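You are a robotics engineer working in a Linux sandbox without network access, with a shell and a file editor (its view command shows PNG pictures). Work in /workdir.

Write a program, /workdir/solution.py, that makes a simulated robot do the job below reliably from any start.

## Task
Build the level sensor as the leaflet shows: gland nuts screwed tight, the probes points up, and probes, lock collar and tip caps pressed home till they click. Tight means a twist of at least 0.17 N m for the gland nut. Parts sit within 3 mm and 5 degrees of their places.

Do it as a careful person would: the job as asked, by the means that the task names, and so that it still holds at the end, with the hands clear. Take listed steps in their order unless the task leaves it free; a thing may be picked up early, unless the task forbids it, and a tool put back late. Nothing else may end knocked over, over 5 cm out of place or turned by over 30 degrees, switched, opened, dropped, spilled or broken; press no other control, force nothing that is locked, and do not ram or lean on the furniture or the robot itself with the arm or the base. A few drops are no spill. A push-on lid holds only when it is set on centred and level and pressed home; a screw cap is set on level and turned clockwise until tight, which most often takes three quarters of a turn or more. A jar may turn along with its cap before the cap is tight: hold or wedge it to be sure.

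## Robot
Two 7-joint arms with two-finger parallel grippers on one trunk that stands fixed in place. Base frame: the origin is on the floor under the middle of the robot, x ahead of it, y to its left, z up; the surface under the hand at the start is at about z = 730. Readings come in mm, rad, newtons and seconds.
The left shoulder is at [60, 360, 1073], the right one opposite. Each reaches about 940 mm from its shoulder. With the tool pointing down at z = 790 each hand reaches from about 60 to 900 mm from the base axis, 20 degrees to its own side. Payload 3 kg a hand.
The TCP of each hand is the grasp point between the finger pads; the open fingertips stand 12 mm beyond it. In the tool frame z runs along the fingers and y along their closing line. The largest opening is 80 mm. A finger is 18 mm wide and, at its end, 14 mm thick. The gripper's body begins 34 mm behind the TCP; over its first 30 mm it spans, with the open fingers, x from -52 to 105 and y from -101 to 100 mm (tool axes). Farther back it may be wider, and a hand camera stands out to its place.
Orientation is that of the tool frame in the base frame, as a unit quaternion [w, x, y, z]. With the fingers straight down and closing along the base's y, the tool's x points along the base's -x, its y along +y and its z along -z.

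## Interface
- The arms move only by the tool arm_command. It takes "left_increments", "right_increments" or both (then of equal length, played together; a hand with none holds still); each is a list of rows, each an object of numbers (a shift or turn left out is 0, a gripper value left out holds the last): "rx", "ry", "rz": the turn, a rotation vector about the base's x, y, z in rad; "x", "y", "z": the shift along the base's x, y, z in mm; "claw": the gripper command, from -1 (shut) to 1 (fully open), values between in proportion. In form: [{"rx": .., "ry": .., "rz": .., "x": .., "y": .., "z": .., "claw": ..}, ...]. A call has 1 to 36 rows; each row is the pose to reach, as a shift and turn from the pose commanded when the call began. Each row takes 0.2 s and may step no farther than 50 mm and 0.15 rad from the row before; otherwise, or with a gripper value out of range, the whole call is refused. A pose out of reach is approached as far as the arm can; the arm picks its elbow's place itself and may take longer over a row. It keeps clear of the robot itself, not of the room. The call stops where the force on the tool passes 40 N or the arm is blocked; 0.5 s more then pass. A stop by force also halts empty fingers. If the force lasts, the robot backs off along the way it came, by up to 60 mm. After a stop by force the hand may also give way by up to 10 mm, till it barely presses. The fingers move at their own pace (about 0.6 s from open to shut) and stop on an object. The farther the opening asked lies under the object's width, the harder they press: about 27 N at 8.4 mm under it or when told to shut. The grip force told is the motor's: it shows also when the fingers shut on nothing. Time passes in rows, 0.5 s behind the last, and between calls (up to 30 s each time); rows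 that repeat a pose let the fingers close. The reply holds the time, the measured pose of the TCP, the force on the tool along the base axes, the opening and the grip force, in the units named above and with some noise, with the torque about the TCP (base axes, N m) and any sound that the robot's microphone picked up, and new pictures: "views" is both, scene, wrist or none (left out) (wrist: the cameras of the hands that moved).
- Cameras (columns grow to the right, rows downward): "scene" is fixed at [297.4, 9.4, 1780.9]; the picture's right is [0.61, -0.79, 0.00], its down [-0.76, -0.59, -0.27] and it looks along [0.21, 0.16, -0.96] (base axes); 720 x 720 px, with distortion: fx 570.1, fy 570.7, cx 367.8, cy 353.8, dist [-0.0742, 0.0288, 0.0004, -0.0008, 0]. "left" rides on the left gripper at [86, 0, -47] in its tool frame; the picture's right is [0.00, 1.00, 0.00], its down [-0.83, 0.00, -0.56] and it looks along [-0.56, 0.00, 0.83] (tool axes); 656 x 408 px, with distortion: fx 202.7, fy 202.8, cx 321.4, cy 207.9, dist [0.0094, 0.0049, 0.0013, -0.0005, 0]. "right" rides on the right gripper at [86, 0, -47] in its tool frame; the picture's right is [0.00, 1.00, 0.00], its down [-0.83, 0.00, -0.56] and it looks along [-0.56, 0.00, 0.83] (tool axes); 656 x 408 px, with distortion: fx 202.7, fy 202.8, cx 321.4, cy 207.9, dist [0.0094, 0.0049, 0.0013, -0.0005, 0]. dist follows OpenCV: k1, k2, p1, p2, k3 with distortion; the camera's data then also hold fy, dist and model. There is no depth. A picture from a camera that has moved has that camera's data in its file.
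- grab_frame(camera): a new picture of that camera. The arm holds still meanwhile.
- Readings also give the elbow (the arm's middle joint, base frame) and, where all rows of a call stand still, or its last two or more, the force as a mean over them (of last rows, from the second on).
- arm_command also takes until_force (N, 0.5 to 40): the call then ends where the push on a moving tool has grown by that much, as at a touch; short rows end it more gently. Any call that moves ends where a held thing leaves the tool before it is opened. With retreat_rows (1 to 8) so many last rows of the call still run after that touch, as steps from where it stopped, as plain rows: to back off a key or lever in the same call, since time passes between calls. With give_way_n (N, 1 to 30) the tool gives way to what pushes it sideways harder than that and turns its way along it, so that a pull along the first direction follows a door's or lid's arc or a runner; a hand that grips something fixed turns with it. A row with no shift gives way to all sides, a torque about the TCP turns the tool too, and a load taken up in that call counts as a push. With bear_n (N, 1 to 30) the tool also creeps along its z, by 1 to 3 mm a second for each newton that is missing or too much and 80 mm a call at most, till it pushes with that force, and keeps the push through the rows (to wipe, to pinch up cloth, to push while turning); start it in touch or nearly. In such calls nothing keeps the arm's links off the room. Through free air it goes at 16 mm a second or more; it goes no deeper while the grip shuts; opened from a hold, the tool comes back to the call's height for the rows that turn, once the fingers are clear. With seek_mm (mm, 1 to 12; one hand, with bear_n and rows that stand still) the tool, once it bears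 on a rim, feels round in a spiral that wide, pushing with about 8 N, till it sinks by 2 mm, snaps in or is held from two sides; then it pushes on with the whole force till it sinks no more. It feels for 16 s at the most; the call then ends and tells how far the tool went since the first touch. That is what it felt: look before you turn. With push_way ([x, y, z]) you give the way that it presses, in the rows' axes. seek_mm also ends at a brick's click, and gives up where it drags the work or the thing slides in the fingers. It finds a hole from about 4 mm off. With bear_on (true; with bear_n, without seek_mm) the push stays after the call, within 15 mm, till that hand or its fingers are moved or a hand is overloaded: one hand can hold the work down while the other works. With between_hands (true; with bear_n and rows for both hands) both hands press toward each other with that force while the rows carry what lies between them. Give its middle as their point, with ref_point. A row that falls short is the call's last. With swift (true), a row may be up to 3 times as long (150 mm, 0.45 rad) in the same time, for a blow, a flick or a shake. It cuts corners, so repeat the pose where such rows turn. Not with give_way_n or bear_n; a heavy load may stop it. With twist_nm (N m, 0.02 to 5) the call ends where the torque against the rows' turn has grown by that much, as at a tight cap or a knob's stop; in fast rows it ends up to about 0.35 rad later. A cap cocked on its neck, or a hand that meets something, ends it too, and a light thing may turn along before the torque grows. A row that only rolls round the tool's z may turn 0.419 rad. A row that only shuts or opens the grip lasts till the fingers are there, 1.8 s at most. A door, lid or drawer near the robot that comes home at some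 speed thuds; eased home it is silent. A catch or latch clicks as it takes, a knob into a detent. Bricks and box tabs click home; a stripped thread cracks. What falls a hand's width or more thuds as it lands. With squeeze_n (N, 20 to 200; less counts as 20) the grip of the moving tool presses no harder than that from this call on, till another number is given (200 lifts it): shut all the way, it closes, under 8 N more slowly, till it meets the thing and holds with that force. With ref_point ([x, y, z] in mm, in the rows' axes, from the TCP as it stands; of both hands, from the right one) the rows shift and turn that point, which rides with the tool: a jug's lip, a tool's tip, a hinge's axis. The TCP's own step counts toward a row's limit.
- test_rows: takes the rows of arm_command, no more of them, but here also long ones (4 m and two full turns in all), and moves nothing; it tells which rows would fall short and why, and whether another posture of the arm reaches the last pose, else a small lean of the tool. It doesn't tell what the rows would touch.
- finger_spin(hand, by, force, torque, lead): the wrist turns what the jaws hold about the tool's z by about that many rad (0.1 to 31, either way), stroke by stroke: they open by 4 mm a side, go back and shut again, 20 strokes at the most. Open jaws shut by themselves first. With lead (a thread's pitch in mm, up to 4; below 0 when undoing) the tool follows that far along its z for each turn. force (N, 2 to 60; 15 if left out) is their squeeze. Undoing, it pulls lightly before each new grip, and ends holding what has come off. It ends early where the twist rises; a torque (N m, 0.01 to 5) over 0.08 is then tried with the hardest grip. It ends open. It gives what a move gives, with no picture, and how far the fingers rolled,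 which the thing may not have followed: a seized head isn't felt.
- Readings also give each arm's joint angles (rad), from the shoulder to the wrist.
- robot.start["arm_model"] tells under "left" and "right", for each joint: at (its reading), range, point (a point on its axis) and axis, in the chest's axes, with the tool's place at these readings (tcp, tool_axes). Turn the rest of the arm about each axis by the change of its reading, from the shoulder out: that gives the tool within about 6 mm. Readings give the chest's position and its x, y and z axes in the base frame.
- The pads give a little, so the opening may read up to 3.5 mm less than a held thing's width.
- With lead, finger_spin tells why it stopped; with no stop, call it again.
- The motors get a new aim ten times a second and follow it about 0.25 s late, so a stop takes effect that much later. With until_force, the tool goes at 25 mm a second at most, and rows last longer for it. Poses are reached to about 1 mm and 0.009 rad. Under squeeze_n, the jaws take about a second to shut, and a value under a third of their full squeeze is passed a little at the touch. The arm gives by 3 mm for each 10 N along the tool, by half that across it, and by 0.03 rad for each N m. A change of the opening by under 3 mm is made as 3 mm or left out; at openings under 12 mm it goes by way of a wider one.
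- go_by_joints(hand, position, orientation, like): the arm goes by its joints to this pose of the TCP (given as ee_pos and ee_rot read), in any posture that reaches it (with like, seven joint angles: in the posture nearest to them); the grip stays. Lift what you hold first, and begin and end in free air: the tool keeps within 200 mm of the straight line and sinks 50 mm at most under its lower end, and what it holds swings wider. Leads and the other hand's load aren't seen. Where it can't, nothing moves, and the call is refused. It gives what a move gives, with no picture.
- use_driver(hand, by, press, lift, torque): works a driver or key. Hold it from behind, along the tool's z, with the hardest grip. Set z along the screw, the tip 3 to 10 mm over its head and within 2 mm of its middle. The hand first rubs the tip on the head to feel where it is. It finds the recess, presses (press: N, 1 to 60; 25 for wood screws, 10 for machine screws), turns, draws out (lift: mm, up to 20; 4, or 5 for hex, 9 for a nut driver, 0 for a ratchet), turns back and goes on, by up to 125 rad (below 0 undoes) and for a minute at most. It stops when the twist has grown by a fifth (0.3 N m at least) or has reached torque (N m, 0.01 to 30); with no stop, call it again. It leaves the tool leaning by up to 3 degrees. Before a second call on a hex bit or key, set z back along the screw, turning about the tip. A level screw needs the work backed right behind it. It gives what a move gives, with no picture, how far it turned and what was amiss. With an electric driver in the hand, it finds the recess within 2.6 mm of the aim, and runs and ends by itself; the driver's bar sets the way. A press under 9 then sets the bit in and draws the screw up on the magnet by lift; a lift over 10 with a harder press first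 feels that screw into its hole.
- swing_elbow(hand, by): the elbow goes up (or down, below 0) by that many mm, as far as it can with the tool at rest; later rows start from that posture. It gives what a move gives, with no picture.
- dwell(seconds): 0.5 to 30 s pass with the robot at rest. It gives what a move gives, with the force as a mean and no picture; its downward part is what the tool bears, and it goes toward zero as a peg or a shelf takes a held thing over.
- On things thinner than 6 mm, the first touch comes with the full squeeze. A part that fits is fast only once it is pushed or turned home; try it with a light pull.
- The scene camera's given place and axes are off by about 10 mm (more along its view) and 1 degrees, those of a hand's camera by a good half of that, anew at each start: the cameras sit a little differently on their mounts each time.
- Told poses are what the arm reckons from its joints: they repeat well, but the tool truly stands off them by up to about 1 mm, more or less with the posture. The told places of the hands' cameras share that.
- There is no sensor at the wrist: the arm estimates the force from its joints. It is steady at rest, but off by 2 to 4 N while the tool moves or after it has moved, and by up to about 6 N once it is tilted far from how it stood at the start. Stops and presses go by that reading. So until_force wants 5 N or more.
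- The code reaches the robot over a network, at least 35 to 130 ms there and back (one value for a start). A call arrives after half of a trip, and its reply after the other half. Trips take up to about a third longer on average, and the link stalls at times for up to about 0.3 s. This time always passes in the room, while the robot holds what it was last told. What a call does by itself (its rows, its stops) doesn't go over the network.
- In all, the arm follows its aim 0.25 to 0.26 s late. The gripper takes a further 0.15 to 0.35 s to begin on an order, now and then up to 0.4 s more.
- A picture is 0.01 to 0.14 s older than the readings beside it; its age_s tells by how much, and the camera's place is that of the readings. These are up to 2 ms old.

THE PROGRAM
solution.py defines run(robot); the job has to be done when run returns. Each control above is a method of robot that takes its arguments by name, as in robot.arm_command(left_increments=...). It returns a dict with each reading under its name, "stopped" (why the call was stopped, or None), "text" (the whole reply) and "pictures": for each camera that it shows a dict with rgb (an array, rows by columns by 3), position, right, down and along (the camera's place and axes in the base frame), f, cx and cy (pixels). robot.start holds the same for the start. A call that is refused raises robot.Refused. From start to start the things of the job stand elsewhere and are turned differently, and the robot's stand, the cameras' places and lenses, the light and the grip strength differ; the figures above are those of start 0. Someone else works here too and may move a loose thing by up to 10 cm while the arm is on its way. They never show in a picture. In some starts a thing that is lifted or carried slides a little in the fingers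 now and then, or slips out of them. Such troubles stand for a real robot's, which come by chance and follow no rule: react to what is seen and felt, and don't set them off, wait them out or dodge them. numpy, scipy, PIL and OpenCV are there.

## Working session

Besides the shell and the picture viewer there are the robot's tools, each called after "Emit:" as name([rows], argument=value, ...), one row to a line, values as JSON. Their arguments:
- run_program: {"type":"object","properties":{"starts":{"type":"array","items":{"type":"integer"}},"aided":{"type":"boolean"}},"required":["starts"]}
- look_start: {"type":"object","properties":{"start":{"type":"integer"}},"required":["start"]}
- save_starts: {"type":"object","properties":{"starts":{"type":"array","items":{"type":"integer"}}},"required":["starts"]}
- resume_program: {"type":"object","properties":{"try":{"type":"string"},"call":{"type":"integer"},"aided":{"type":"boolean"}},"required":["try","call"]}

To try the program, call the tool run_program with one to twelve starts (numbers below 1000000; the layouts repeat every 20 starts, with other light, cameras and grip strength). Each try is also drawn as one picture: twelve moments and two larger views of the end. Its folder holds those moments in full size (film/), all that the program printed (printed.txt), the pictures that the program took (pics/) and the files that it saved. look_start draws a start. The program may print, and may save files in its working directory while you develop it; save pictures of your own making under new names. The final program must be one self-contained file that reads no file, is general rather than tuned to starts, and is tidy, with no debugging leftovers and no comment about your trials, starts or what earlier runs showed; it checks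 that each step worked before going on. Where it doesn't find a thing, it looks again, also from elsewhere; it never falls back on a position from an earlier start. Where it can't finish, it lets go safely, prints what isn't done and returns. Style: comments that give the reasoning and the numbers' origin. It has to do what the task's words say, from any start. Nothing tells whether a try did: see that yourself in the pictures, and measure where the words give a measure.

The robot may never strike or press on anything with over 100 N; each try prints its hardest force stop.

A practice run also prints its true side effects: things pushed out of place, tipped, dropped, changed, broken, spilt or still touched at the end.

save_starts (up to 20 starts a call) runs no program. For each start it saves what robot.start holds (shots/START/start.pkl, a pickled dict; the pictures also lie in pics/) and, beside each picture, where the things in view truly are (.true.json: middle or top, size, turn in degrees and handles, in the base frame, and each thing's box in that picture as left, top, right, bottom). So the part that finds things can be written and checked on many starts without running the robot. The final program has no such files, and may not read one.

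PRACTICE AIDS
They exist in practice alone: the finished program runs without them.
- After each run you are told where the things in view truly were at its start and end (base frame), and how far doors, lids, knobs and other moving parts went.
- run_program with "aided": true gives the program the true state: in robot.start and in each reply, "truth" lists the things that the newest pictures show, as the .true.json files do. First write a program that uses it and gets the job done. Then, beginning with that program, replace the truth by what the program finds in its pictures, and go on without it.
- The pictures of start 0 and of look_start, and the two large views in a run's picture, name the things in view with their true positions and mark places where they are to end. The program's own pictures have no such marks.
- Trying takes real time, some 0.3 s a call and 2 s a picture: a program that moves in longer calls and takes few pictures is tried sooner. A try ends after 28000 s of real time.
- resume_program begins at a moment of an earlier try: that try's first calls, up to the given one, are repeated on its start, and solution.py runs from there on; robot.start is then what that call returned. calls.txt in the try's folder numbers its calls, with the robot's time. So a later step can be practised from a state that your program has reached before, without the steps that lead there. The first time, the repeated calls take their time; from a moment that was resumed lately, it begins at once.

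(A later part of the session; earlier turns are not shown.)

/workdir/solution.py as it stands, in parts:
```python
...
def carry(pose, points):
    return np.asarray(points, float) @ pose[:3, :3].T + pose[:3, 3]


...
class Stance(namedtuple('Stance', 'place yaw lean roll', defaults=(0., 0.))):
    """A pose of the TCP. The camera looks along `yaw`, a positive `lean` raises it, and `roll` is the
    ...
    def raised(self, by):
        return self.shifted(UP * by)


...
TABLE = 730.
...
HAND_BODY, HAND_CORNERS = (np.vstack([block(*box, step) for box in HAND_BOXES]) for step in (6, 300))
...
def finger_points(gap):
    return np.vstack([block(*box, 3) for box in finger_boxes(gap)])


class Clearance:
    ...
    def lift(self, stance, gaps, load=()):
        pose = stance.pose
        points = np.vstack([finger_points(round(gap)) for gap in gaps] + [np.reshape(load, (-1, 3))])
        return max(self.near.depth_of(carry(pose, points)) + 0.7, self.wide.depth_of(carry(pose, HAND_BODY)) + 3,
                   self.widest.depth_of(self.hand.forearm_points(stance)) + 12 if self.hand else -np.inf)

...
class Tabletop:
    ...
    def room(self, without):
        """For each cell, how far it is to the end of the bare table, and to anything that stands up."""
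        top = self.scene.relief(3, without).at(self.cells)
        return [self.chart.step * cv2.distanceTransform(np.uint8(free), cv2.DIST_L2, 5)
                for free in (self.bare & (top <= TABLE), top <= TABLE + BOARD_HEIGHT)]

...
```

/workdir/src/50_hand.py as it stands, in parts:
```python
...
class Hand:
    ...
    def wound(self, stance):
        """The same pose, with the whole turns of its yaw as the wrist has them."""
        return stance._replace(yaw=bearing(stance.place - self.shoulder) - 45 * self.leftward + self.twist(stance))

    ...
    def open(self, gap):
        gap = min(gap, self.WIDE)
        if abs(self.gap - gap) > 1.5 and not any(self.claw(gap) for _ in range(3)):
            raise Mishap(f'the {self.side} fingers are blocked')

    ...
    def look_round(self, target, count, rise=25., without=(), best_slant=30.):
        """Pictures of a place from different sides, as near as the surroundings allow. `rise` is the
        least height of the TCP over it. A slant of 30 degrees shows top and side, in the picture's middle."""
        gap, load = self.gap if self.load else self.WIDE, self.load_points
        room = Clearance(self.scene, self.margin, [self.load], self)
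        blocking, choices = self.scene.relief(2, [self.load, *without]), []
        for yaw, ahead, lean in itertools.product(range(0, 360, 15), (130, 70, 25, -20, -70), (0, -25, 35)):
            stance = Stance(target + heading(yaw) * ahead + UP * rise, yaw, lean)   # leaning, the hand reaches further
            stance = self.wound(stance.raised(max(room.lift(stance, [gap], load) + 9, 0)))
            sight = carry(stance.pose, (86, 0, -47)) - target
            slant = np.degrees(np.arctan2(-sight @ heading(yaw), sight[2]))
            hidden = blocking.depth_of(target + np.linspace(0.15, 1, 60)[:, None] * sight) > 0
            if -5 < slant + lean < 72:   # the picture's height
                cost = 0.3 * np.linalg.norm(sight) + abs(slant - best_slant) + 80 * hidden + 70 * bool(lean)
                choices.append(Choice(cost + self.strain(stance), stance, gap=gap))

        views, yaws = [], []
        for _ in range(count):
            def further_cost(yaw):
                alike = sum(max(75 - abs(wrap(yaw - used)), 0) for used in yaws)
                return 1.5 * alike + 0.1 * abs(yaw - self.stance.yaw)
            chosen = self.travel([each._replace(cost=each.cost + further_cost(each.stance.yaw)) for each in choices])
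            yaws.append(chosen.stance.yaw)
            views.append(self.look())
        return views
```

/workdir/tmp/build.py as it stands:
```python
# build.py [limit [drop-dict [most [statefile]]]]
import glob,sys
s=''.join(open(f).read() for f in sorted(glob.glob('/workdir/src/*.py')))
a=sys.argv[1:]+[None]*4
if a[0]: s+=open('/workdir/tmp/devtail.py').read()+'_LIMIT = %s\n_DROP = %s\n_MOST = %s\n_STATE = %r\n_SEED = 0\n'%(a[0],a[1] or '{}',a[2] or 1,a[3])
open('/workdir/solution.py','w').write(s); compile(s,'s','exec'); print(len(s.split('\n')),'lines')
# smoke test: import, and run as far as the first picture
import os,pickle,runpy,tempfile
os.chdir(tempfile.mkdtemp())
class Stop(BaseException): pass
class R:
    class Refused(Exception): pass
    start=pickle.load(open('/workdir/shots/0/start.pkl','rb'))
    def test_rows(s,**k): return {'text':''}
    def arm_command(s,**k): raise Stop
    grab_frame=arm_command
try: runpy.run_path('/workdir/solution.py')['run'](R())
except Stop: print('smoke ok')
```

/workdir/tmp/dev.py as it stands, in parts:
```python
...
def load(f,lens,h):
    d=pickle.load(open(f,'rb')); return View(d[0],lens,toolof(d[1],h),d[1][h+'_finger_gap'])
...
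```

```bash
cd /workdir && sed -n 884,1183p solution.py
```

```text
class Mishap(Exception):
    """Something went wrong that another go may put right."""

    weight = 1   # how many goes it counts for


class NoWay(Mishap):
    """None of the ways to do something is clear and in reach."""


class NotFound(Mishap):
    """A thing is nowhere on the table."""

    weight = 6


class Stopped(Mishap):
    """The arm has run into something."""

    weight = 4


class Link:
    """The robot, its newest readings, and how often a click fit was heard to take or to come loose."""

    def __init__(self, robot):
        self.robot, self.reading, self.snaps, self.pops = robot, robot.start, 0, 0

    def call(self, control, **arguments):
        try:
            self.reading = getattr(self.robot, control)(**arguments)
        except self.robot.Refused as refusal:
            raise Mishap(f'the robot refused a move: {refusal}') from None
        heard = str(self.reading.get('heard', ''))
        self.snaps, self.pops = self.snaps + heard.count('snap'), self.pops + heard.count('pop')
        return self.reading['stopped']


# One way to do something: the stance to go to, one that has to be in reach from
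# there, the opening to arrive with and the width that the fingers will shut on.
Choice = namedtuple('Choice', 'cost stance then gap width', defaults=(None, None, None))


class Hand:
    WIDE = 80.
    SPAN = 712.           # from the shoulder to the wrist; the stretched arm makes 719
    ALOFT = TABLE + 450   # from here even a probe that hangs by its end clears the work

    def __init__(self, link, scene, side):
        self.link, self.scene, self.side = link, scene, side
        self.leftward = 1 if side == 'left' else -1
        self.shoulder = np.array(link.reading['chest position']) + (60, 360 * self.leftward, 0)
        # Each hand waits high over its own end of the table.
        self.rest, self.other_rest = (np.array([330., 90 + y * self.leftward, 1100.]) for y in (470, -470))
        self.easy_joints = list(link.reading[side + '_joint angles'])
        self.lens = Lens(link.reading['pictures'][side])
        self.margin = 30.   # until the camera is calibrated, things may stand 15 mm off
        self.load = self.grip = self.load_width = None   # the part in the fingers and its pose in tool axes
        self.offers = 0                                  # how often it has been brought to its seat in this grip
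        self.floor = 0.   # the least height for the next way across, when something unforeseen may catch

    @property
    def tool(self):
        w, *xyz = self.link.reading[self.side + '_ee_rot']
        return pose_of(self.link.reading[self.side + '_ee_pos'], Rotation.from_quat([*xyz, w]).as_matrix())

    @property
    def gap(self):
        return self.link.reading[self.side + '_finger_gap']

    @property
    def push(self):
        return self.link.reading[self.side + '_ft_force'][2]

    @property
    def stance(self):
        return self.wound(Stance.of(self.tool))

    @property
    def load_points(self):
        return carry(self.grip, self.load.shape.skin) if self.load else ()

    def twist(self, stance):
        """How far the last joint is from the middle of its range, which runs 164 degrees each way."""
        return wrap(stance.yaw - bearing(stance.place - self.shoulder) + 45 * self.leftward)

    def wound(self, stance):
        """The same pose, with the whole turns of its yaw as the wrist has them."""
        return stance._replace(yaw=bearing(stance.place - self.shoulder) - 45 * self.leftward + self.twist(stance))

    def posture(self, stance):
        """With the elbow up: the wrist's place from the shoulder, the axis that it rolls about and the one that it
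        bends about. It is 207 mm behind the TCP and 88 mm aside; upper arm and forearm are 327 and 393 mm long."""
        along = stance.pose[:3, 2]
        behind = stance.place - 207 * along - self.shoulder
        aside = outward = unit(behind - (behind @ along) * along)
        for _ in range(2):
            wrist = behind - 88 * aside
            span = np.linalg.norm(wrist)
            dip = np.arccos(wrist[2] / span) + np.arccos(np.clip((span ** 2 + 393 ** 2 - 327 ** 2) / 786 / span, -1, 1))
            forearm = frame(yaw=bearing(wrist), tilt=np.degrees(dip) + 12)[:3, 2]   # the elbow is set off by 12 degrees
            aside = unit(forearm - (forearm @ along) * along) * np.sign(forearm @ outward)
        return wrist, forearm, np.cross(aside, along)

    def forearm_points(self, stance):
        """The wrist is a drum 110 mm thick; the forearm comes to it on the side toward the other arm."""
        wrist, forearm, hinge = self.posture(stance)
        axes = np.array([forearm, np.cross(hinge, forearm), -self.leftward * hinge])
        return self.shoulder + wrist + FOREARM @ axes

    def strain(self, stance):
        """A cost for stances near the limits of the arm, the other arm or the room."""
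        wrist, forearm, _ = self.posture(stance)
        pose, span, twist = stance.pose, np.linalg.norm(wrist), abs(self.twist(stance))
        crowding = 260 - apart(stance.place - 207 * pose[:3, 2], self.other_rest)   # the other hand bars the way up
        if not (200 < span < self.SPAN and twist <= 150 and crowding < 80
                and self.scene.within_room(carry(pose, HAND_CORNERS))):
            return np.inf
        # The wrist bends only one way from straight: down and toward the robot.
        bend = np.cross(forearm, pose[:3, 2]) @ heading(bearing(wrist) + 90)
        return (0.5 * max(span - self.SPAN + 25, 0) + 0.02 * twist + 0.2 * max(twist - 120, 0)
                + 100 * max(0.1 - bend, 0) + max(crowding, 0))

    def rows(self, path):
        start, last, rows = self.tool, np.zeros(3), []
        for stance in path:
            turn = Rotation.from_matrix(stance.pose[:3, :3] @ start[:3, :3].T).as_rotvec()
            if np.linalg.norm(turn - last) > np.pi:   # past half a turn, the vector would jump
                turn *= 1 - 2 * np.pi / np.linalg.norm(turn)
            last = turn
            rows.append(dict(zip(('x', 'y', 'z', 'rx', 'ry', 'rz'), [*(stance.place - start[:3, 3]), *turn])))
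        return rows

    def send(self, rows, **options):
        """Play rows. With until_force, tells whether they ended at a touch; any other stop is a mishap."""
        rows = [{name: float(value) for name, value in row.items()} for row in rows]
        stopped = self.link.call('arm_command', **{self.side + '_increments': rows}, **options)
        upset = stopped and 'until_force' not in options
        if self.load:
            self.load.pose = self.tool @ self.grip
            if upset:
                self.link.call('dwell', seconds=1.5)   # for the fingers to close, if they are empty
            if not self.shut_on(self.load_width):
                lost, self.load = self.load, None
                self.scene.lose(lost)
                raise Mishap(f'the {lost.shape.name} slipped out of the fingers')
        if upset:
            self.floor = min(self.stance.place[2] + 120, self.ALOFT)
            raise Stopped(f'the {self.side} arm was stopped: {stopped}')
        return bool(stopped)

    def shut_on(self, width):
        return abs(self.gap + 0.5 - width) < 2   # the pads give by about 0.5 mm

    def claw(self, gap):
        """Drive the fingers; tells whether they were left to finish. A stop by force halts them."""
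        return not self.link.call('arm_command', **{self.side + '_increments': [{'claw': float(gap / 40 - 1)}]})

    def open(self, gap):
        gap = min(gap, self.WIDE)
        if abs(self.gap - gap) > 1.5 and not any(self.claw(gap) for _ in range(3)):
            raise Mishap(f'the {self.side} fingers are blocked')

    def take(self, part, width):
        if not (self.claw(0) and self.shut_on(width)):
            self.open(max(self.gap, width) + 8)
            raise Mishap(f'the fingers did not shut on the {part.shape.name}')
        grip = inverse(self.tool) @ part.pose
        if part.shape is not HEAD and abs(grip[1, 2]) < 0.5:   # flat pads centre a thing and turn it parallel
            grip = frame((grip[0, 3], 0, grip[2, 3]), tilt=np.degrees(np.arctan2(grip[0, 2], grip[2, 2])))
        self.load, self.grip, self.load_width, self.offers = part, grip, width, 0
        part.pose = self.tool @ grip

    def regrip(self, pose):
        """Take note that the load sits otherwise in the fingers."""
        self.load.pose, self.grip = pose, inverse(self.tool) @ pose

    def release(self):
        self.load = None
        self.open(self.load_width + 9)

    def follow(self, *stances, pace=40.):
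        """Go through these stances, `pace` mm to a row; tells whether the arm got there."""
        path = path_through([self.stance, *map(self.wound, stances)], pace, 7)
        for first in range(0, len(path), 35):
            stretch = path[first:first + 35]
            rows = self.rows(stretch)
            self.send(rows + rows[-1:])
            short = inverse(self.tool) @ stretch[-1].pose
            if np.linalg.norm(short[:3, 3]) > 8 or Rotation.from_matrix(short[:3, :3]).magnitude() > 0.06:
                return False
        return True

    def move(self, stance, pace):
        if not self.follow(stance, pace=pace):
            raise NoWay(f'the {self.side} arm fell short')

    def settle(self, miss):
        """Shift till miss() is nought. The arm falls short of a small step, so it may take some goes."""
        for _ in range(3):
            if np.linalg.norm(miss()) > 0.3:
                self.send([dict(zip('xyz', miss()))] * 2)

    def rise(self, by):
        if by > 0.1:
            self.send([{'z': z} for z in spread(0, by, 15)[1:]])

    def lower(self, by, force, pace=4.):
        """Go straight down till the push has grown by `force`; tells whether it did."""
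        return by > 0.1 and self.send([{'z': -z} for z in spread(0, by, max(pace, by / 35))[1:]], until_force=force)

    def route(self, goal, gap, room, floor):
        """The way across from over the start to over the goal, no higher than the things on it call for.
        A load is kept low, so that it hasn't far to fall, but over any small part that may have strayed."""
        start, goal = self.stance, self.wound(goal)
        inner = [start, goal]
        if abs(goal.yaw - start.yaw) > 20:   # a hand that leans far can't swing round, nor one near a wall
            inner = [end._replace(lean=np.clip(end.lean, -35, 35)) for end in inner]
            if not all(self.scene.within_room(carry(step.pose, HAND_CORNERS)) for step in path_through(inner, 30, 10)):
                inner = [end._replace(place=np.r_[np.clip(end.place[:2], *self.scene.table + ((0, 220), (-220, -220))),
                                                  end.place[2]]) for end in inner]
        corners = [end.raised(-end.place[2]) for end in (start, *inner, goal)]
        steps, load = [corners[0], *path_through(corners, 12, 4)], self.load_points
        # A load may slide down in the fingers by 9 mm, a probe by 25.
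        over = 8 if not self.load else 35 if self.load.shape is PROBE else 18
        needs = np.array([room.lift(step, [gap], load) + over for step in steps])
        needs[0] = room.lift(steps[0], [self.gap, (self.gap + gap) / 2, gap], load) + over
        needs = np.maximum(needs, floor)
        ends = np.maximum([start.place[2], goal.place[2]], needs[[0, -1]])
        if self.load:
            needs[[0, -1]] = ends
            needs = np.maximum(needs, [TABLE + 32 - carry(step.pose, load)[:, 2].min() for step in steps])
            away = np.abs(np.subtract.outer(*[np.arange(len(steps))] * 2))
            heights = (needs - 18 * np.maximum(away - 2, 0)).max(1)   # it climbs steeply, and is up two steps early
        else:
            heights = np.linspace(*np.maximum(ends, needs.max()), len(steps))
        return [step.raised(height) for step, height in zip(steps, heights)]

    def reaches(self, way, ends):
        path = [way[0], *path_through(way, 90, 20)[-33:], *map(self.wound, ends)]
        rows = [{name: float(value) for name, value in row.items()} for row in self.rows(path)]
        return 'fall short' not in self.link.robot.test_rows(**{self.side + '_increments': rows})['text']

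    def travel(self, choices, untangled=False):
        """Go by the cheapest of the choices that the arm can follow through, and return it."""
        room, failed = Clearance(self.scene, self.margin, [self.load], self), []
        floor, self.floor = self.floor, 0.
        for choice in sorted((each for each in choices if each.cost < np.inf), key=lambda each: each.cost):
            goal, gap = choice.stance, choice.gap or self.gap
            if len(failed) > 20 or any(np.abs(goal.pose - other.pose)[:3, :3].max() < 0.1
                                       and apart(goal.place, other.place) < 30 for other in failed):
                continue
            way = self.route(goal, gap, room, floor)
            if self.reaches(way, [goal, choice.then or goal]):
                self.rise(way[0].place[2] - self.stance.place[2])
                self.open(gap)
                if self.follow(*way[1:], pace=25 if self.load else 40) and self.descend(goal, room):
                    return choice
            failed.append(goal)
        if failed and not untangled:
            self.untangle()
            return self.travel(choices, untangled=True)
        raise NoWay(f'the {self.side} arm found no way to where it has to go')

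    def descend(self, goal, room):
        """Go down so slowly that a hit would stay under 100 N, and in stages if the forearm
        has little room. Tells whether the arm got there."""
        cramped = room.widest.depth_of(self.forearm_points(goal)) > -12
        for stance in path_through([self.stance, self.wound(goal)], 60 if cramped else 1e3, 90):
            self.raise_elbow(30 if cramped else 120)
            if self.stance.place[2] > stance.place[2] + 1.5 and not self.follow(stance, pace=14):
                return False
        return True

    def raise_elbow(self, allowed):
        """Left to itself the elbow drifts sideways, where the wall and the tall parts are."""
        aside = heading(bearing(carry(self.tool, (0, 0, -207)) - self.shoulder) + 90)
        if abs((self.link.reading[self.side + '_elbow'] - self.shoulder) @ aside) > allowed:
            with suppress(Mishap):
                self.link.call('swing_elbow', hand=self.side, by=250)

    def unwind(self):
        """Roll the wrist back to the middle of its range."""
        roll = self.leftward * (self.link.reading[self.side + '_joint angles'][6] + np.pi / 4)
        if abs(roll) > 0.2:
            self.send([dict(zip(('rx', 'ry', 'rz'), angle * self.tool[:3, 2])) for angle in spread(0, roll, 0.14)[1:]])

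    def untangle(self):
        """Get back to a posture like the first. The move may sag by 50 mm, and the leaflet is 265 mm high."""
        height = TABLE + 340 + (self.load.shape.size if self.load else 0) / 2
        self.rise(height - self.stance.place[2])
        self.unwind()
        if self.stance.place[2] > height - 20:
            self.link.call('go_by_joints', hand=self.side, position=[*map(float, self.rest[:2]), float(height + 30)],
                           orientation=[0, 0, 1, 0], like=self.easy_joints)

    def park(self):
        if apart(self.stance.place, self.rest) > 20:
            self.travel([Choice(abs(yaw), Stance(self.rest, yaw)) for yaw in (0, -45, 45)])
```

```bash
cd /workdir && ls runs/035_start124/pics | sed -n 1,400p | awk -F_ '$1>=520 && $1<=700' | grep json | tr '\n' ' '; cat runs/035_start124/pics/565_left.json | head -c 900; cat > tmp/tcp_of.py <<'E'
import json,sys,glob,numpy as np
run=sys.argv[1]; lo,hi=int(sys.argv[2]),int(sys.argv[3])
for f in sorted(glob.glob(f'runs/{run}/pics/*.json'), key=lambda f:int(f.split('/')[-1].split('_')[0])):
    if 'true' in f: continue
    n=int(f.split('/')[-1].split('_')[0])
    if not lo<=n<=hi or 'scene' in f: continue
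    d=json.load(open(f))
    C=np.c_[d['right'],d['down'],d['along']]
    M=np.c_[[0,1,0],[-0.83,0,-0.56],[-0.56,0,0.83]]
    R=C@np.linalg.inv(M)
    tcp=np.array(d['position'])-R@np.array([86,0,-47])
    print(f.split('/')[-1], np.round(tcp), 'z-axis', np.round(R[:,2],2))
E
python tmp/tcp_of.py 035_start124 500 700
```

```text
521_left.json 535_left.json 539_right.json 545_left.json 549_left.json 553_left.json 556_left.json 559_left.json 562_left.json 565_left.json 568_left.json 573_left.json 577_left.json 580_left.json 585_left.json 588_left.json 591_left.json 595_left.json 598_left.json 602_left.json 605_right.json 612_left.json 617_left.json 622_left.json 625_left.json 628_left.json 632_left.json 635_left.json 641_left.json 651_left.json 665_left.json 668_left.json 673_right.json 676_right.json 680_right.json 686_right.json 691_right.json 697_right.json {"position": [753.9, 647.5, 911.8], "right": [0.9645, 0.2641, -0.002], "down": [0.2641, -0.9645, -0.0125], "along": [-0.0052, 0.0115, -0.9999], "f": 202.7, "cx": 321.4, "cy": 207.9, "fy": 202.8, "dist": [0.0094, 0.0049, 0.0013, -0.0005, 0], "model": "radial", "age_s": 0.084}500_left.json [ 465.   96. 1020.] z-axis [-0.01 -0.   -1.  ]
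503_left.json [ 490.  115. 1020.] z-axis [-0. -0. -1.]
508_left.json [664. 493. 960.] z-axis [ 0.01 -0.   -1.  ]
511_left.json [640. 474. 959.] z-axis [ 0. -0. -1.]
514_left.json [615. 493. 959.] z-axis [-0.01 -0.   -1.  ]
521_left.json [640. 499. 946.] z-axis [ 0. -0. -1.]
535_left.json [ 353.  403. 1110.] z-axis [ 0. -0. -1.]
539_right.json [ 353. -147. 1111.] z-axis [ 0. -0. -1.]
545_left.json [621. 500. 987.] z-axis [ 0. -0. -1.]
549_left.json [635. 518. 987.] z-axis [ 0.   -0.01 -1.  ]
553_left.json [657. 510. 987.] z-axis [-0. -0. -1.]
556_left.json [635. 481. 986.] z-axis [-0. -0. -1.]
559_left.json [731. 661. 824.] z-axis [-0.    0.01 -1.  ]
562_left.json [732. 662. 824.] z-axis [-0.01  0.   -1.  ]
565_left.json [765. 605. 824.] z-axis [-0.15  0.55 -0.82]
568_left.json [633. 658. 771.] z-axis [-0.  0. -1.]
573_left.json [698. 614. 776.] z-axis [-0.29  0.5  -0.82]
577_left.json [798. 603. 771.] z-axis [ 0.15  0.55 -0.82]
580_left.json [813. 663. 770.] z-axis [ 0.11  0.41 -0.9 ]
585_left.json [649. 526. 959.] z-axis [ 0.01 -0.   -1.  ]
588_left.json [668. 502. 958.] z-axis [ 0.  0. -1.]
591_left.json [650. 477. 960.] z-axis [-0.   -0.01 -1.  ]
595_left.json [ 471.   96. 1021.] z-axis [-0.   -0.01 -1.  ]
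598_left.json [ 444.  109. 1021.] z-axis [-0. -0. -1.]
602_left.json [ 425.  377. 1111.] z-axis [ 0.01 -0.01 -1.  ]
605_right.json [ 425. -173. 1110.] z-axis [ 0.01 -0.   -1.  ]
612_left.json [682. 530. 987.] z-axis [ 0. -0. -1.]
617_left.json [652. 511. 980.] z-axis [-0.  0. -1.]
622_left.json [652. 549. 987.] z-axis [-0.   -0.01 -1.  ]
625_left.json [635. 518. 987.] z-axis [ 0. -0. -1.]
628_left.json [613. 564. 959.] z-axis [ 0. -0. -1.]
632_left.json [641. 551. 960.] z-axis [ 0.   -0.01 -1.  ]
635_left.json [660. 577. 959.] z-axis [ 0.   -0.01 -1.  ]
641_left.json [635. 576. 946.] z-axis [ 0.  0. -1.]
651_left.json [511. 121. 994.] z-axis [ 0. -0. -1.]
665_left.json [ 466.   96. 1021.] z-axis [ 0. -0. -1.]
668_left.json [ 490.  115. 1020.] z-axis [ 0. -0. -1.]
673_right.json [ 490.  122. 1020.] z-axis [ 0.  0. -1.]
676_right.json [ 472.  146. 1021.] z-axis [-0.  0. -1.]
680_right.json [ 652. -215.  881.] z-axis [-0.  0. -1.]
686_right.json [ 670. -240.  884.] z-axis [ 0.01 -0.01 -1.  ]
691_right.json [ 652. -264.  882.] z-axis [-0.01 -0.   -1.  ]
697_right.json [ 645. -239.  880.] z-axis [ 0. -0. -1.]
```

```bash
cd /workdir && sed -n 1305,1340p solution.py && sed -n 1674,1800p solution.py; ls shots | head; python - <<'E'
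import json,glob
f=sorted(glob.glob('/workdir/shots/4/pics/*scene*.true.json')+glob.glob('/workdir/shots/*/pics/*scene*.true.json'))[0]
print(f)
d=json.load(open(f))
for t in (d if isinstance(d,list) else d.get('things',d)):
    print({k:v for k,v in t.items() if k!='box'})
E
```

```text
        raise Mishap('the cable gland is not in sight')
    return ways[np.argmax(blackness)]


class Tabletop:
    """Where the bare table is, for finding room to put things."""

    def __init__(self, scene, views, head):
        self.scene, self.chart = scene, Chart((600, 250), 800, 5)
        self.cells = np.dstack([self.chart.xy, np.zeros(self.chart.xy.shape[:2])])
        solids = scene.solids()
        green = self.chart.of('table', TABLE, views, [view.clear_of(solids) for view in views]) > 0.5
        inner = self.chart.xy[cv2.erode(np.uint8(green), np.ones((5, 5))) > 0]   # 10 mm in, and free of specks
        self.corners = np.percentile(inner, (0.3, 99.7), 0) + ((-10,), (10,))
        under_things = Relief([solid for part in scene.parts if part.shape.small or part is head
                               for solid in part.solids], 25).at(self.cells) > TABLE
        self.bare = cv2.morphologyEx(np.uint8(green | under_things), cv2.MORPH_CLOSE, np.ones((3, 3))) > 0

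    def room(self, without):
        """For each cell, how far it is to the end of the bare table, and to anything that stands up."""
        top = self.scene.relief(3, without).at(self.cells)
        return [self.chart.step * cv2.distanceTransform(np.uint8(free), cv2.DIST_L2, 5)
                for free in (self.bare & (top <= TABLE), top <= TABLE + BOARD_HEIGHT)]

    def distance(self, place):
        return np.linalg.norm(self.chart.xy - place[:2], axis=2)

    def least_along(self, layer, yaw, length):
        """The least value of the layer along a line through each cell."""
        half = length / 2 / self.chart.step
        line = np.zeros((2 * int(half) + 3,) * 2, np.uint8)
        ends = [tuple(int(round(int(half) + 1 + side * half * value)) for value in heading(yaw)[1::-1])
                for side in (-1, 1)]
        return cv2.erode(layer, cv2.line(line, *ends, 1))


class Job:
    def __init__(self, robot):
        self.crew = Crew(robot)
        self.link, self.scene = self.crew.link, self.crew.scene
        self.work = None
        self.rooms = []     # the clearances round the work, with a tight and a wide margin
        self.fresh = None   # pictures of the work, while nothing has touched it since
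        self.goes = 0
        self.snaps = 0      # how many clicks are accounted for in this go
        self.chance = np.random.default_rng(0)

    @property
    def hand(self):
        return self.crew.hand

    def persist(self, step, *arguments):
        """Have goes at a step till it tells that it is done."""
        self.goes = 0
        while self.goes < PATIENCE:
            try:
                if step(*arguments):
                    return True
                self.goes += 1
            except Mishap as mishap:
                print(f'Trying again: {mishap}.')
                self.goes, self.fresh = self.goes + mishap.weight, None
        return False

    def take_stock(self):
        self.work = Work(self.link, self.scene, self.crew.survey())
        return True

    def tidy_up(self, shape):
        """Put down what is not needed now, and look for what has just gone astray: it may lie in the way."""
        if self.hand.load and self.hand.load.shape is not shape:
            self.set_down()
        for part in self.scene.astray[:]:
            if not part.sought and not self.hand.load:
                self.fresh = None
                self.crew.search(part, 'nearby')

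    def spare(self, shape):
        """The part of this shape to take next: the nearest to the work of those that have given the least trouble."""
        return min((part for part in self.scene.parts if part.shape is shape and part not in self.work.built.values()),
                   key=lambda part: (len(part.failed), apart(part.middle, self.work.head.foot)), default=None)

    def locate(self, shape):
        """A spare part, freshly measured. One that has gone astray comes first, till it has been sought everywhere."""
        spare = self.spare(shape)
        for part in self.scene.astray:
            if part.shape is shape and not (spare and part.sought == 'everywhere'):
                if self.crew.search(part, 'everywhere'):
                    return part
                raise NotFound(f'a {shape.name} is nowhere to be seen')
        if spare is not self.crew.measured and not self.crew.examine(spare):
            raise Mishap(f'the {shape.name} is not where it was')
        return spare

    def inspect(self):
        """Pictures of the work by the camera of the hand that is going to work on it."""
        if not self.fresh or self.fresh[0].lens is not self.hand.lens:
            work, self.fresh = self.work, None
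            top = max(solid[:, 2].max() for part in work.parts for solid in part.solids)
            views = self.hand.look_round(np.array([*work.head.foot[:2], top - 15]), 2, 70, work.parts)
            if not work.track(views):
                work.find_again(self.hand)
            self.fresh = views
        return self.fresh

    # -- Picking up ----------------------------------------------------------

    def plan_grips(self, hand, part, seat=None, without=()):
        """The ways for this hand to take a part, costed along with the way into the seat that each leaves."""
        shape, choices, put_costs = part.shape, [], {}
        grid = list((holds_on_round if shape.round else holds_on_bar)(part))
        ways = [part, part.end_for_end()] if shape.reversible else [part]
        last_resort = [(45, 2.5, 1, 4000)] * bool(part.failed)   # making room comes first
        for penalty, slack, margin, extra in [(0, 6, 4, 0), (12, 4, 2, 0), (30, 2.5, 1, 0), *last_resort]:
            room = Clearance(self.scene, margin, [part, *without], hand)
            for hold in holds_near(grid, extra, shape, self.chance) or grid:
                if hand.strain(hold.stance) == np.inf or bite(hold.stance, hold.touch) < 2:
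                    continue
                gap = min(hold.span + 2 * slack, Hand.WIDE)
                lift = max(room.lift(hold.stance, [hold.width, gap]), 0)
                stance = hold.stance.raised(lift)
                held = bite(stance, hold.touch)
                if held < 2 or meets_palm(stance, part):
                    continue
                cost = hold.cost + penalty + 1.5 * lift + 4 * max(7 - held, 0) + hand.strain(stance)
                if seat:
                    grips = [inverse(stance.pose) @ way.pose for way in ways]
                    key = tuple(np.round([*grips[0][:3, 2] * 10, *grips[0][:3, 3] / 5]))
                    if key not in put_costs:
                        put_costs[key] = min(self.put_cost(hand, part, seat, grip) for grip in grips)
                    cost += put_costs[key]
                # A thin thing that lies flat is only caught with the fingertips right on the table.
                deeper = 2.5 * (min(shape.width, shape.height) <= 5 and lift > 0.5 and not part.stands_tall)
                choices.append(Choice(cost + self.chance.uniform(0, 1 + 6 * len(part.failed)),
                                      stance.raised(STANDOFF), stance.raised(-deeper), gap, hold.width))
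            if least(choices) < (penalty + 12 if margin > 1 else np.inf):
                break
        return choices

    def put_cost(self, hand, part, seat, grip):
        """What it takes to get a part from this grip into its seat, at worst by way of the table."""
        lean = upright_lean(grip)
        detour = 80 + 20 * part.detours + abs(lean - np.clip(lean, -20, 50))
        return min(least(self.plan_puts(hand, seat, grip, step=30)), detour)

    def fetch(self, part, seat=None):
        """Pick a part up with the hand that has the best way to it; if neither has one, make room."""
        nearer = self.crew.hand_for(part.middle)
        self.rooms = [Clearance(self.scene, margin, [part]) for margin in (1.5, 4)]
        plans, costs = {}, {}
        for hand in sorted(self.crew.hands, key=lambda hand: hand is not nearer):
            handicap = 30 * part.failed.count(hand) + 40 * (hand is not nearer)
            if handicap < min(costs.values(), default=np.inf):
                plans[hand] = self.plan_grips(hand, part, seat)
                costs[hand] = least(plans[hand]) + handicap
        hand = self.crew.turn_to(min(costs, key=costs.get))
        try:
            if not plans[hand] or len(part.failed) % 5 == 4 and not part.stands_tall:
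                self.make_room(part, seat)
            if seat:
                self.inspect()
            self.pick(part, plans[hand])
        except Mishap:
0
1
10
11
12
13
14
15
16
17
/workdir/shots/0/pics/000_scene.true.json
{'name': 'sensor head', 'centre': [614.0, 273.0, 762.0], 'size': [175.0, 76.0, 64.0], 'yaw': -13.0, 'tilt': 0, 'foot_top_z': [730.0, 794.0]}
{'name': 'flange gasket', 'centre': [491.0, 619.0, 753.0], 'size': [136.0, 40.0, 4.0], 'yaw': -92.0, 'tilt': 0, 'foot_top_z': [751.0, 755.0]}
{'name': 'mounting plate', 'centre': [563.0, 616.0, 753.0], 'size': [184.0, 50.0, 5.0], 'yaw': -92.0, 'tilt': 0, 'foot_top_z': [751.0, 756.0]}
{'name': 'yellow sleeve', 'centre': [645.0, -40.0, 800.0], 'size': [12.0, 12.0, 122.0], 'yaw': -90.0, 'tilt': 0, 'foot_top_z': [739.0, 861.0]}
{'name': 'red sleeve', 'centre': [645.0, -95.0, 800.0], 'size': [12.0, 12.0, 122.0], 'yaw': -90.0, 'tilt': 0, 'foot_top_z': [739.0, 861.0]}
{'name': 'green sleeve', 'centre': [645.0, 15.0, 800.0], 'size': [12.0, 12.0, 122.0], 'yaw': -90.0, 'tilt': 0, 'foot_top_z': [739.0, 861.0]}
{'name': 'spacer bar', 'centre': [575.0, 35.0, 755.0], 'size': [116.0, 22.0, 9.0], 'yaw': -90.0, 'tilt': 0, 'foot_top_z': [751.0, 760.0]}
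{'name': 'gland nut', 'centre': [528.0, 70.0, 748.0], 'size': [24.0, 24.0, 18.0], 'yaw': 132.0, 'tilt': 0, 'foot_top_z': [739.0, 757.0]}
{'name': 'ground probe', 'centre': [641.0, 699.0, 842.0], 'size': [4.0, 4.0, 199.0], 'yaw': -92.0, 'tilt': 0, 'foot_top_z': [743.0, 942.0]}
{'name': 'tip cap', 'centre': [483.0, -65.0, 750.0], 'size': [12.0, 12.0, 22.0], 'yaw': -90.0, 'tilt': 0, 'foot_top_z': [739.0, 761.0]}
{'name': 'gland nut', 'centre': [728.0, 63.0, 739.0], 'size': [24.0, 24.0, 18.0], 'yaw': -113.0, 'tilt': 0, 'foot_top_z': [730.0, 748.0]}
{'name': 'ground probe', 'centre': [639.0, 649.0, 842.0], 'size': [4.0, 4.0, 199.0], 'yaw': -92.0, 'tilt': 0, 'foot_top_z': [743.0, 942.0]}
{'name': 'tip cap', 'centre': [473.0, -143.0, 736.0], 'size': [12.0, 12.0, 22.0], 'yaw': -89.0, 'tilt': 88, 'foot_top_z': [728.0, 744.0]}
{'name': 'gland nut', 'centre': [702.0, -39.0, 742.0], 'size': [24.0, 24.0, 18.0], 'yaw': -87.0, 'tilt': 90, 'foot_top_z': [727.0, 756.0]}
{'name': 'ground probe', 'centre': [637.0, 599.0, 842.0], 'size': [4.0, 4.0, 199.0], 'yaw': -92.0, 'tilt': 0, 'foot_top_z': [743.0, 942.0]}
{'name': 'tip cap', 'centre': [612.0, -118.0, 745.0], 'size': [12.0, 12.0, 22.0], 'yaw': 35.0, 'tilt': 90, 'foot_top_z': [739.0, 751.0]}
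```

View /workdir/runs/035_start124/pics/559_left.png

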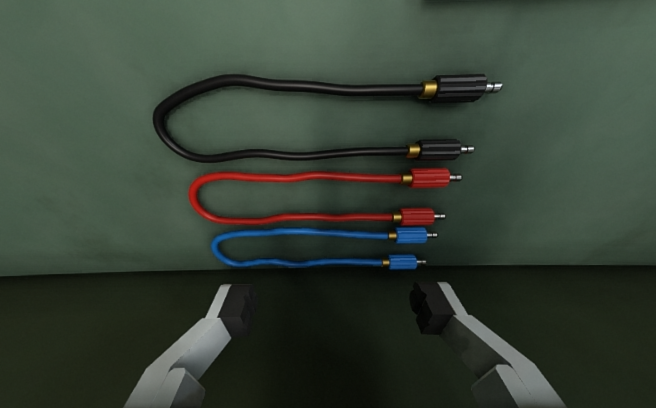

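```bash
cd /workdir && python - <<'E'
import json,glob,collections
from PIL import Image
names=collections.defaultdict(list)
for f in glob.glob('/workdir/shots/*/pics/*.true.json'):
    d=json.load(open(f))
    for t in (d if isinstance(d,list) else d.get('things',d)):
        names[t['name']].append(t.get('foot_top_z'))
for n,v in names.items(): print(n,len(v),v[0])
ims=[Image.open(f'/workdir/shots/{s}/pics/000_scene.png').convert('RGB').resize((480,480)) for s in (1,4,7,10,13,16)]
M=Image.new('RGB',(1440,960))
for i,im in enumerate(ims): M.paste(im,(480*(i%3),480*(i//3)))
M.save('/workdir/tmp/clutter_montage.png')
E
sed -n 1,28p solution.py
```

```text
sensor head 60 [730.0, 794.0]
flange gasket 60 [751.0, 755.0]
mounting plate 60 [751.0, 756.0]
yellow sleeve 60 [739.0, 861.0]
red sleeve 60 [739.0, 861.0]
green sleeve 60 [739.0, 861.0]
spacer bar 60 [751.0, 760.0]
gland nut 180 [739.0, 757.0]
ground probe 180 [743.0, 942.0]
tip cap 180 [737.0, 753.0]
"""Builds the level sensor as its leaflet shows.

The hand cameras are calibrated on the two boards, and every part is found by its
colour and measured by fitting its shape to the edges in several pictures. The head
is stood where both arms reach it, and each part is brought by the hand that has the
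best way to it. Each step goes round the same loop - look, pick, measure in the
fingers, feel the way in, fasten - till pictures, clicks and twist show the part home.
A part that has slipped or has been moved is searched for and taken as it lies.
"""
import itertools
import re
from collections import namedtuple
from contextlib import suppress
from functools import lru_cache

import cv2
import numpy as np
from scipy.ndimage import map_coordinates, maximum_filter1d
from scipy.spatial.transform import Rotation

# ---------------------------------------------------------------------------
# Geometry. Lengths are in mm and angles in degrees; a pose is a 4 x 4 matrix.
# ---------------------------------------------------------------------------

UP = np.array([0., 0., 1.])
FINGERS_DOWN = np.diag([-1., 1., -1., 1.])
```

View /workdir/tmp/clutter_montage.png

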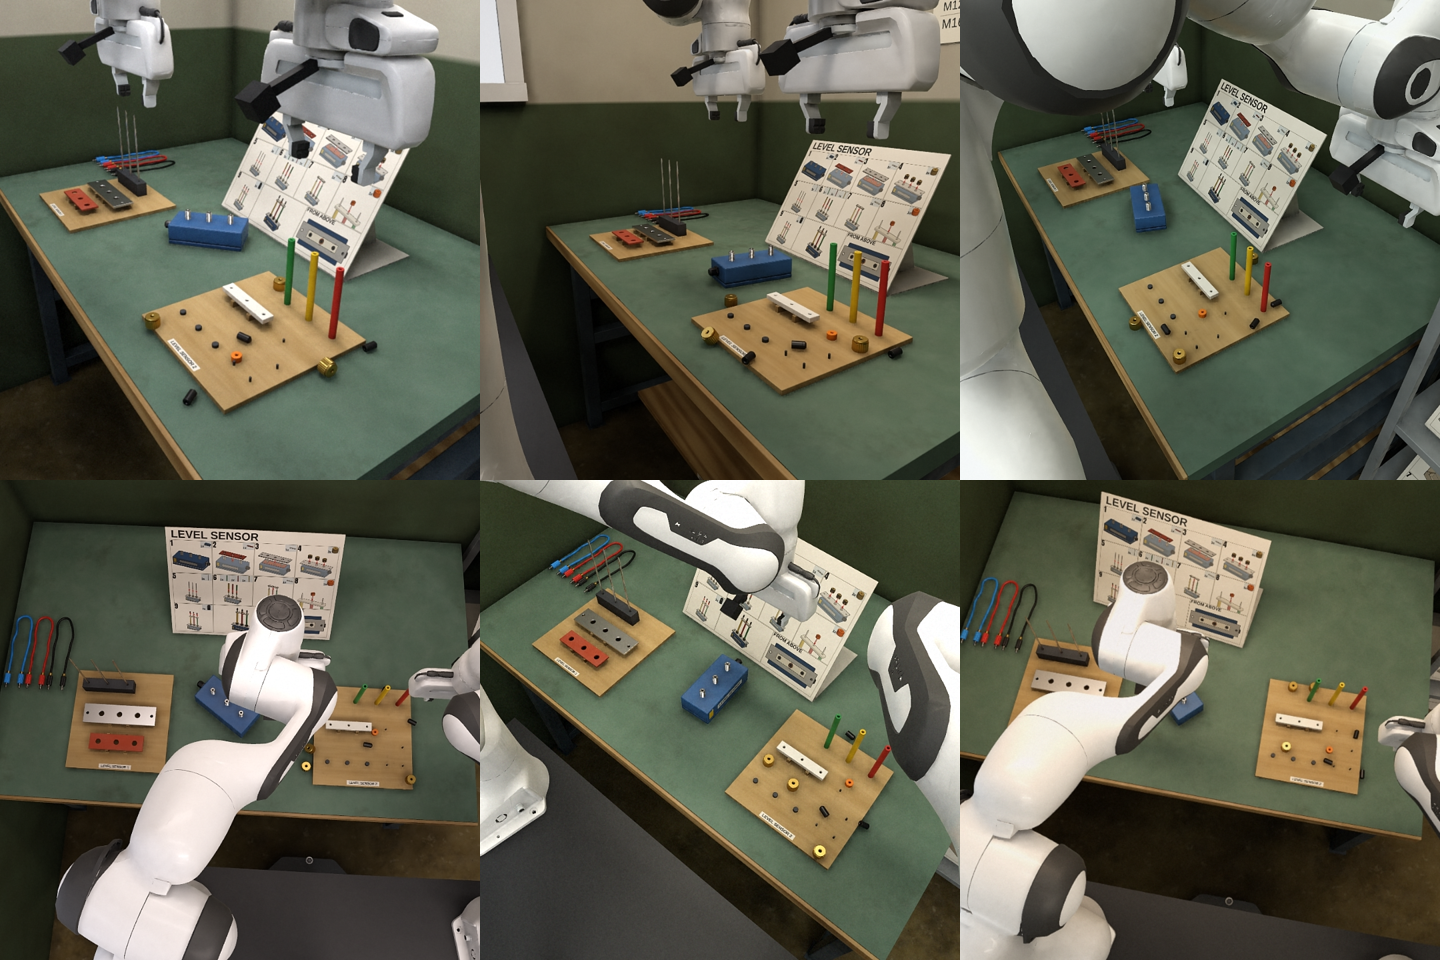

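```bash
cd /workdir && cp -r src tmp/src_035 && python - <<'E'
p='src/50_hand.py'
s=open(p).read()
old="""    ALOFT = TABLE + 450   # from here even a probe that hangs by its end clears the work
"""
new=old+"""    CLUTTER = TABLE + 25  # the scene doesn't hold the loose hoses, whose couplings are some 15 mm thick
"""
assert s.count(old)==1
s=s.replace(old,new)
old="""            stance = self.wound(stance.raised(max(room.lift(stance, [gap], load) + 9, 0)))
"""
new="""            lowest = carry(stance.pose, np.vstack([HAND_CORNERS, finger_points(round(gap))]))[:, 2].min()
            stance = self.wound(stance.raised(max(room.lift(stance, [gap], load) + 9, self.CLUTTER - lowest, 0)))
"""
assert s.count(old)==1
s=s.replace(old,new)
open(p,'w').write(s)
E
python tmp/build.py && diff solution.py tmp/final_035.py; cp solution.py tmp/final_036.py
python - <<'E'
import sys; sys.path.insert(0,'/workdir')
import numpy as np, solution as S
print(S.TABLE)
for name,z in (('cap',736+25+7),('nut',739+25+9),('probe end',732+35),('head',762+25+58)):
    for lean in (0,-25,35):
        st=S.Stance(np.array([600.,0,z]),0,lean)
        low=S.carry(st.pose,np.vstack([S.HAND_CORNERS,S.finger_points(80)]))[:,2].min()
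        print(name,lean,'lowest over table',round(low-S.TABLE,1),'raised by',round(max(S.Hand.CLUTTER-low,0),1))
E
awk 'length>120' solution.py | wc -l
```

```text
2245 lines
smoke ok
931d930
<     CLUTTER = TABLE + 25  # the scene doesn't hold the loose hoses, whose couplings are some 15 mm thick
1197,1198c1196
<             lowest = carry(stance.pose, np.vstack([HAND_CORNERS, finger_points(round(gap))]))[:, 2].min()
<             stance = self.wound(stance.raised(max(room.lift(stance, [gap], load) + 9, self.CLUTTER - lowest, 0)))
---
>             stance = self.wound(stance.raised(max(room.lift(stance, [gap], load) + 9, 0)))
730.0
cap 0 lowest over table 26.0 raised by 0
cap -25 lowest over table 23.1 raised by 1.9
cap 35 lowest over table 22.7 raised by 2.3
nut 0 lowest over table 31.0 raised by 0
nut -25 lowest over table 28.1 raised by 0
nut 35 lowest over table 27.7 raised by 0
probe end 0 lowest over table 25.0 raised by 0.0
probe end -25 lowest over table 22.1 raised by 2.9
probe end 35 lowest over table 21.7 raised by 3.3
head 0 lowest over table 103.0 raised by 0
head -25 lowest over table 100.1 raised by 0
head 35 lowest over table 99.7 raised by 0
0
```

```bash
cd /workdir && python - <<'E'
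from PIL import Image, ImageDraw
ns=['535_left','545_left','556_left','559_left','562_left','565_left','568_left','573_left','577_left','580_left','585_left','602_left']
M=Image.new('RGB',(656*3,408*4))
for i,n in enumerate(ns):
    im=Image.open(f'runs/035_start124/pics/{n}.png').convert('RGB')
    ImageDraw.Draw(im).text((5,5),n,fill=(255,255,0))
    M.paste(im,(656*(i%3),408*(i//3)))
M.save('tmp/hose124.png')
E
for n in 559 562 565 568 573 577 580; do cat runs/035_start124/pics/${n}_left.json | cut -c1-170; echo; done
```

```text
{"position": [730.3, 574.5, 869.9], "right": [-1.0, 0.0052, 0.0015], "down": [0.0051, 0.8244, 0.5659], "along": [0.0017, 0.5659, -0.8245], "f": 202.7, "cx": 321.4, "cy": 

{"position": [732.2, 575.7, 870.3], "right": [-1.0, -0.0033, 0.0077], "down": [0.0016, 0.8276, 0.5612], "along": [-0.0082, 0.5612, -0.8276], "f": 202.7, "cx": 321.4, "cy"

{"position": [753.9, 647.5, 911.8], "right": [0.9645, 0.2641, -0.002], "down": [0.2641, -0.9645, -0.0125], "along": [-0.0052, 0.0115, -0.9999], "f": 202.7, "cx": 321.4, "

{"position": [632.9, 572.2, 817.7], "right": [-1.0, -0.0001, 0.0013], "down": [0.0007, 0.8288, 0.5596], "along": [-0.0011, 0.5596, -0.8288], "f": 202.7, "cx": 321.4, "cy"

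{"position": [676.1, 651.8, 863.9], "right": [0.8648, 0.502, 0.0003], "down": [0.502, -0.8648, -0.0179], "along": [-0.0087, 0.0156, -0.9998], "f": 202.7, "cx": 321.4, "cy

{"position": [808.9, 645.8, 858.2], "right": [0.9663, -0.2575, -0.0], "down": [-0.2576, -0.9662, -0.011], "along": [0.0028, 0.0107, -0.9999], "f": 202.7, "cx": 321.4, "cy

{"position": [787.9, 569.1, 775.9], "right": [-0.9659, 0.2589, -0.0009], "down": [0.131, 0.4914, 0.861], "along": [0.2234, 0.8316, -0.5086], "f": 202.7, "cx": 321.4, "cy"
```

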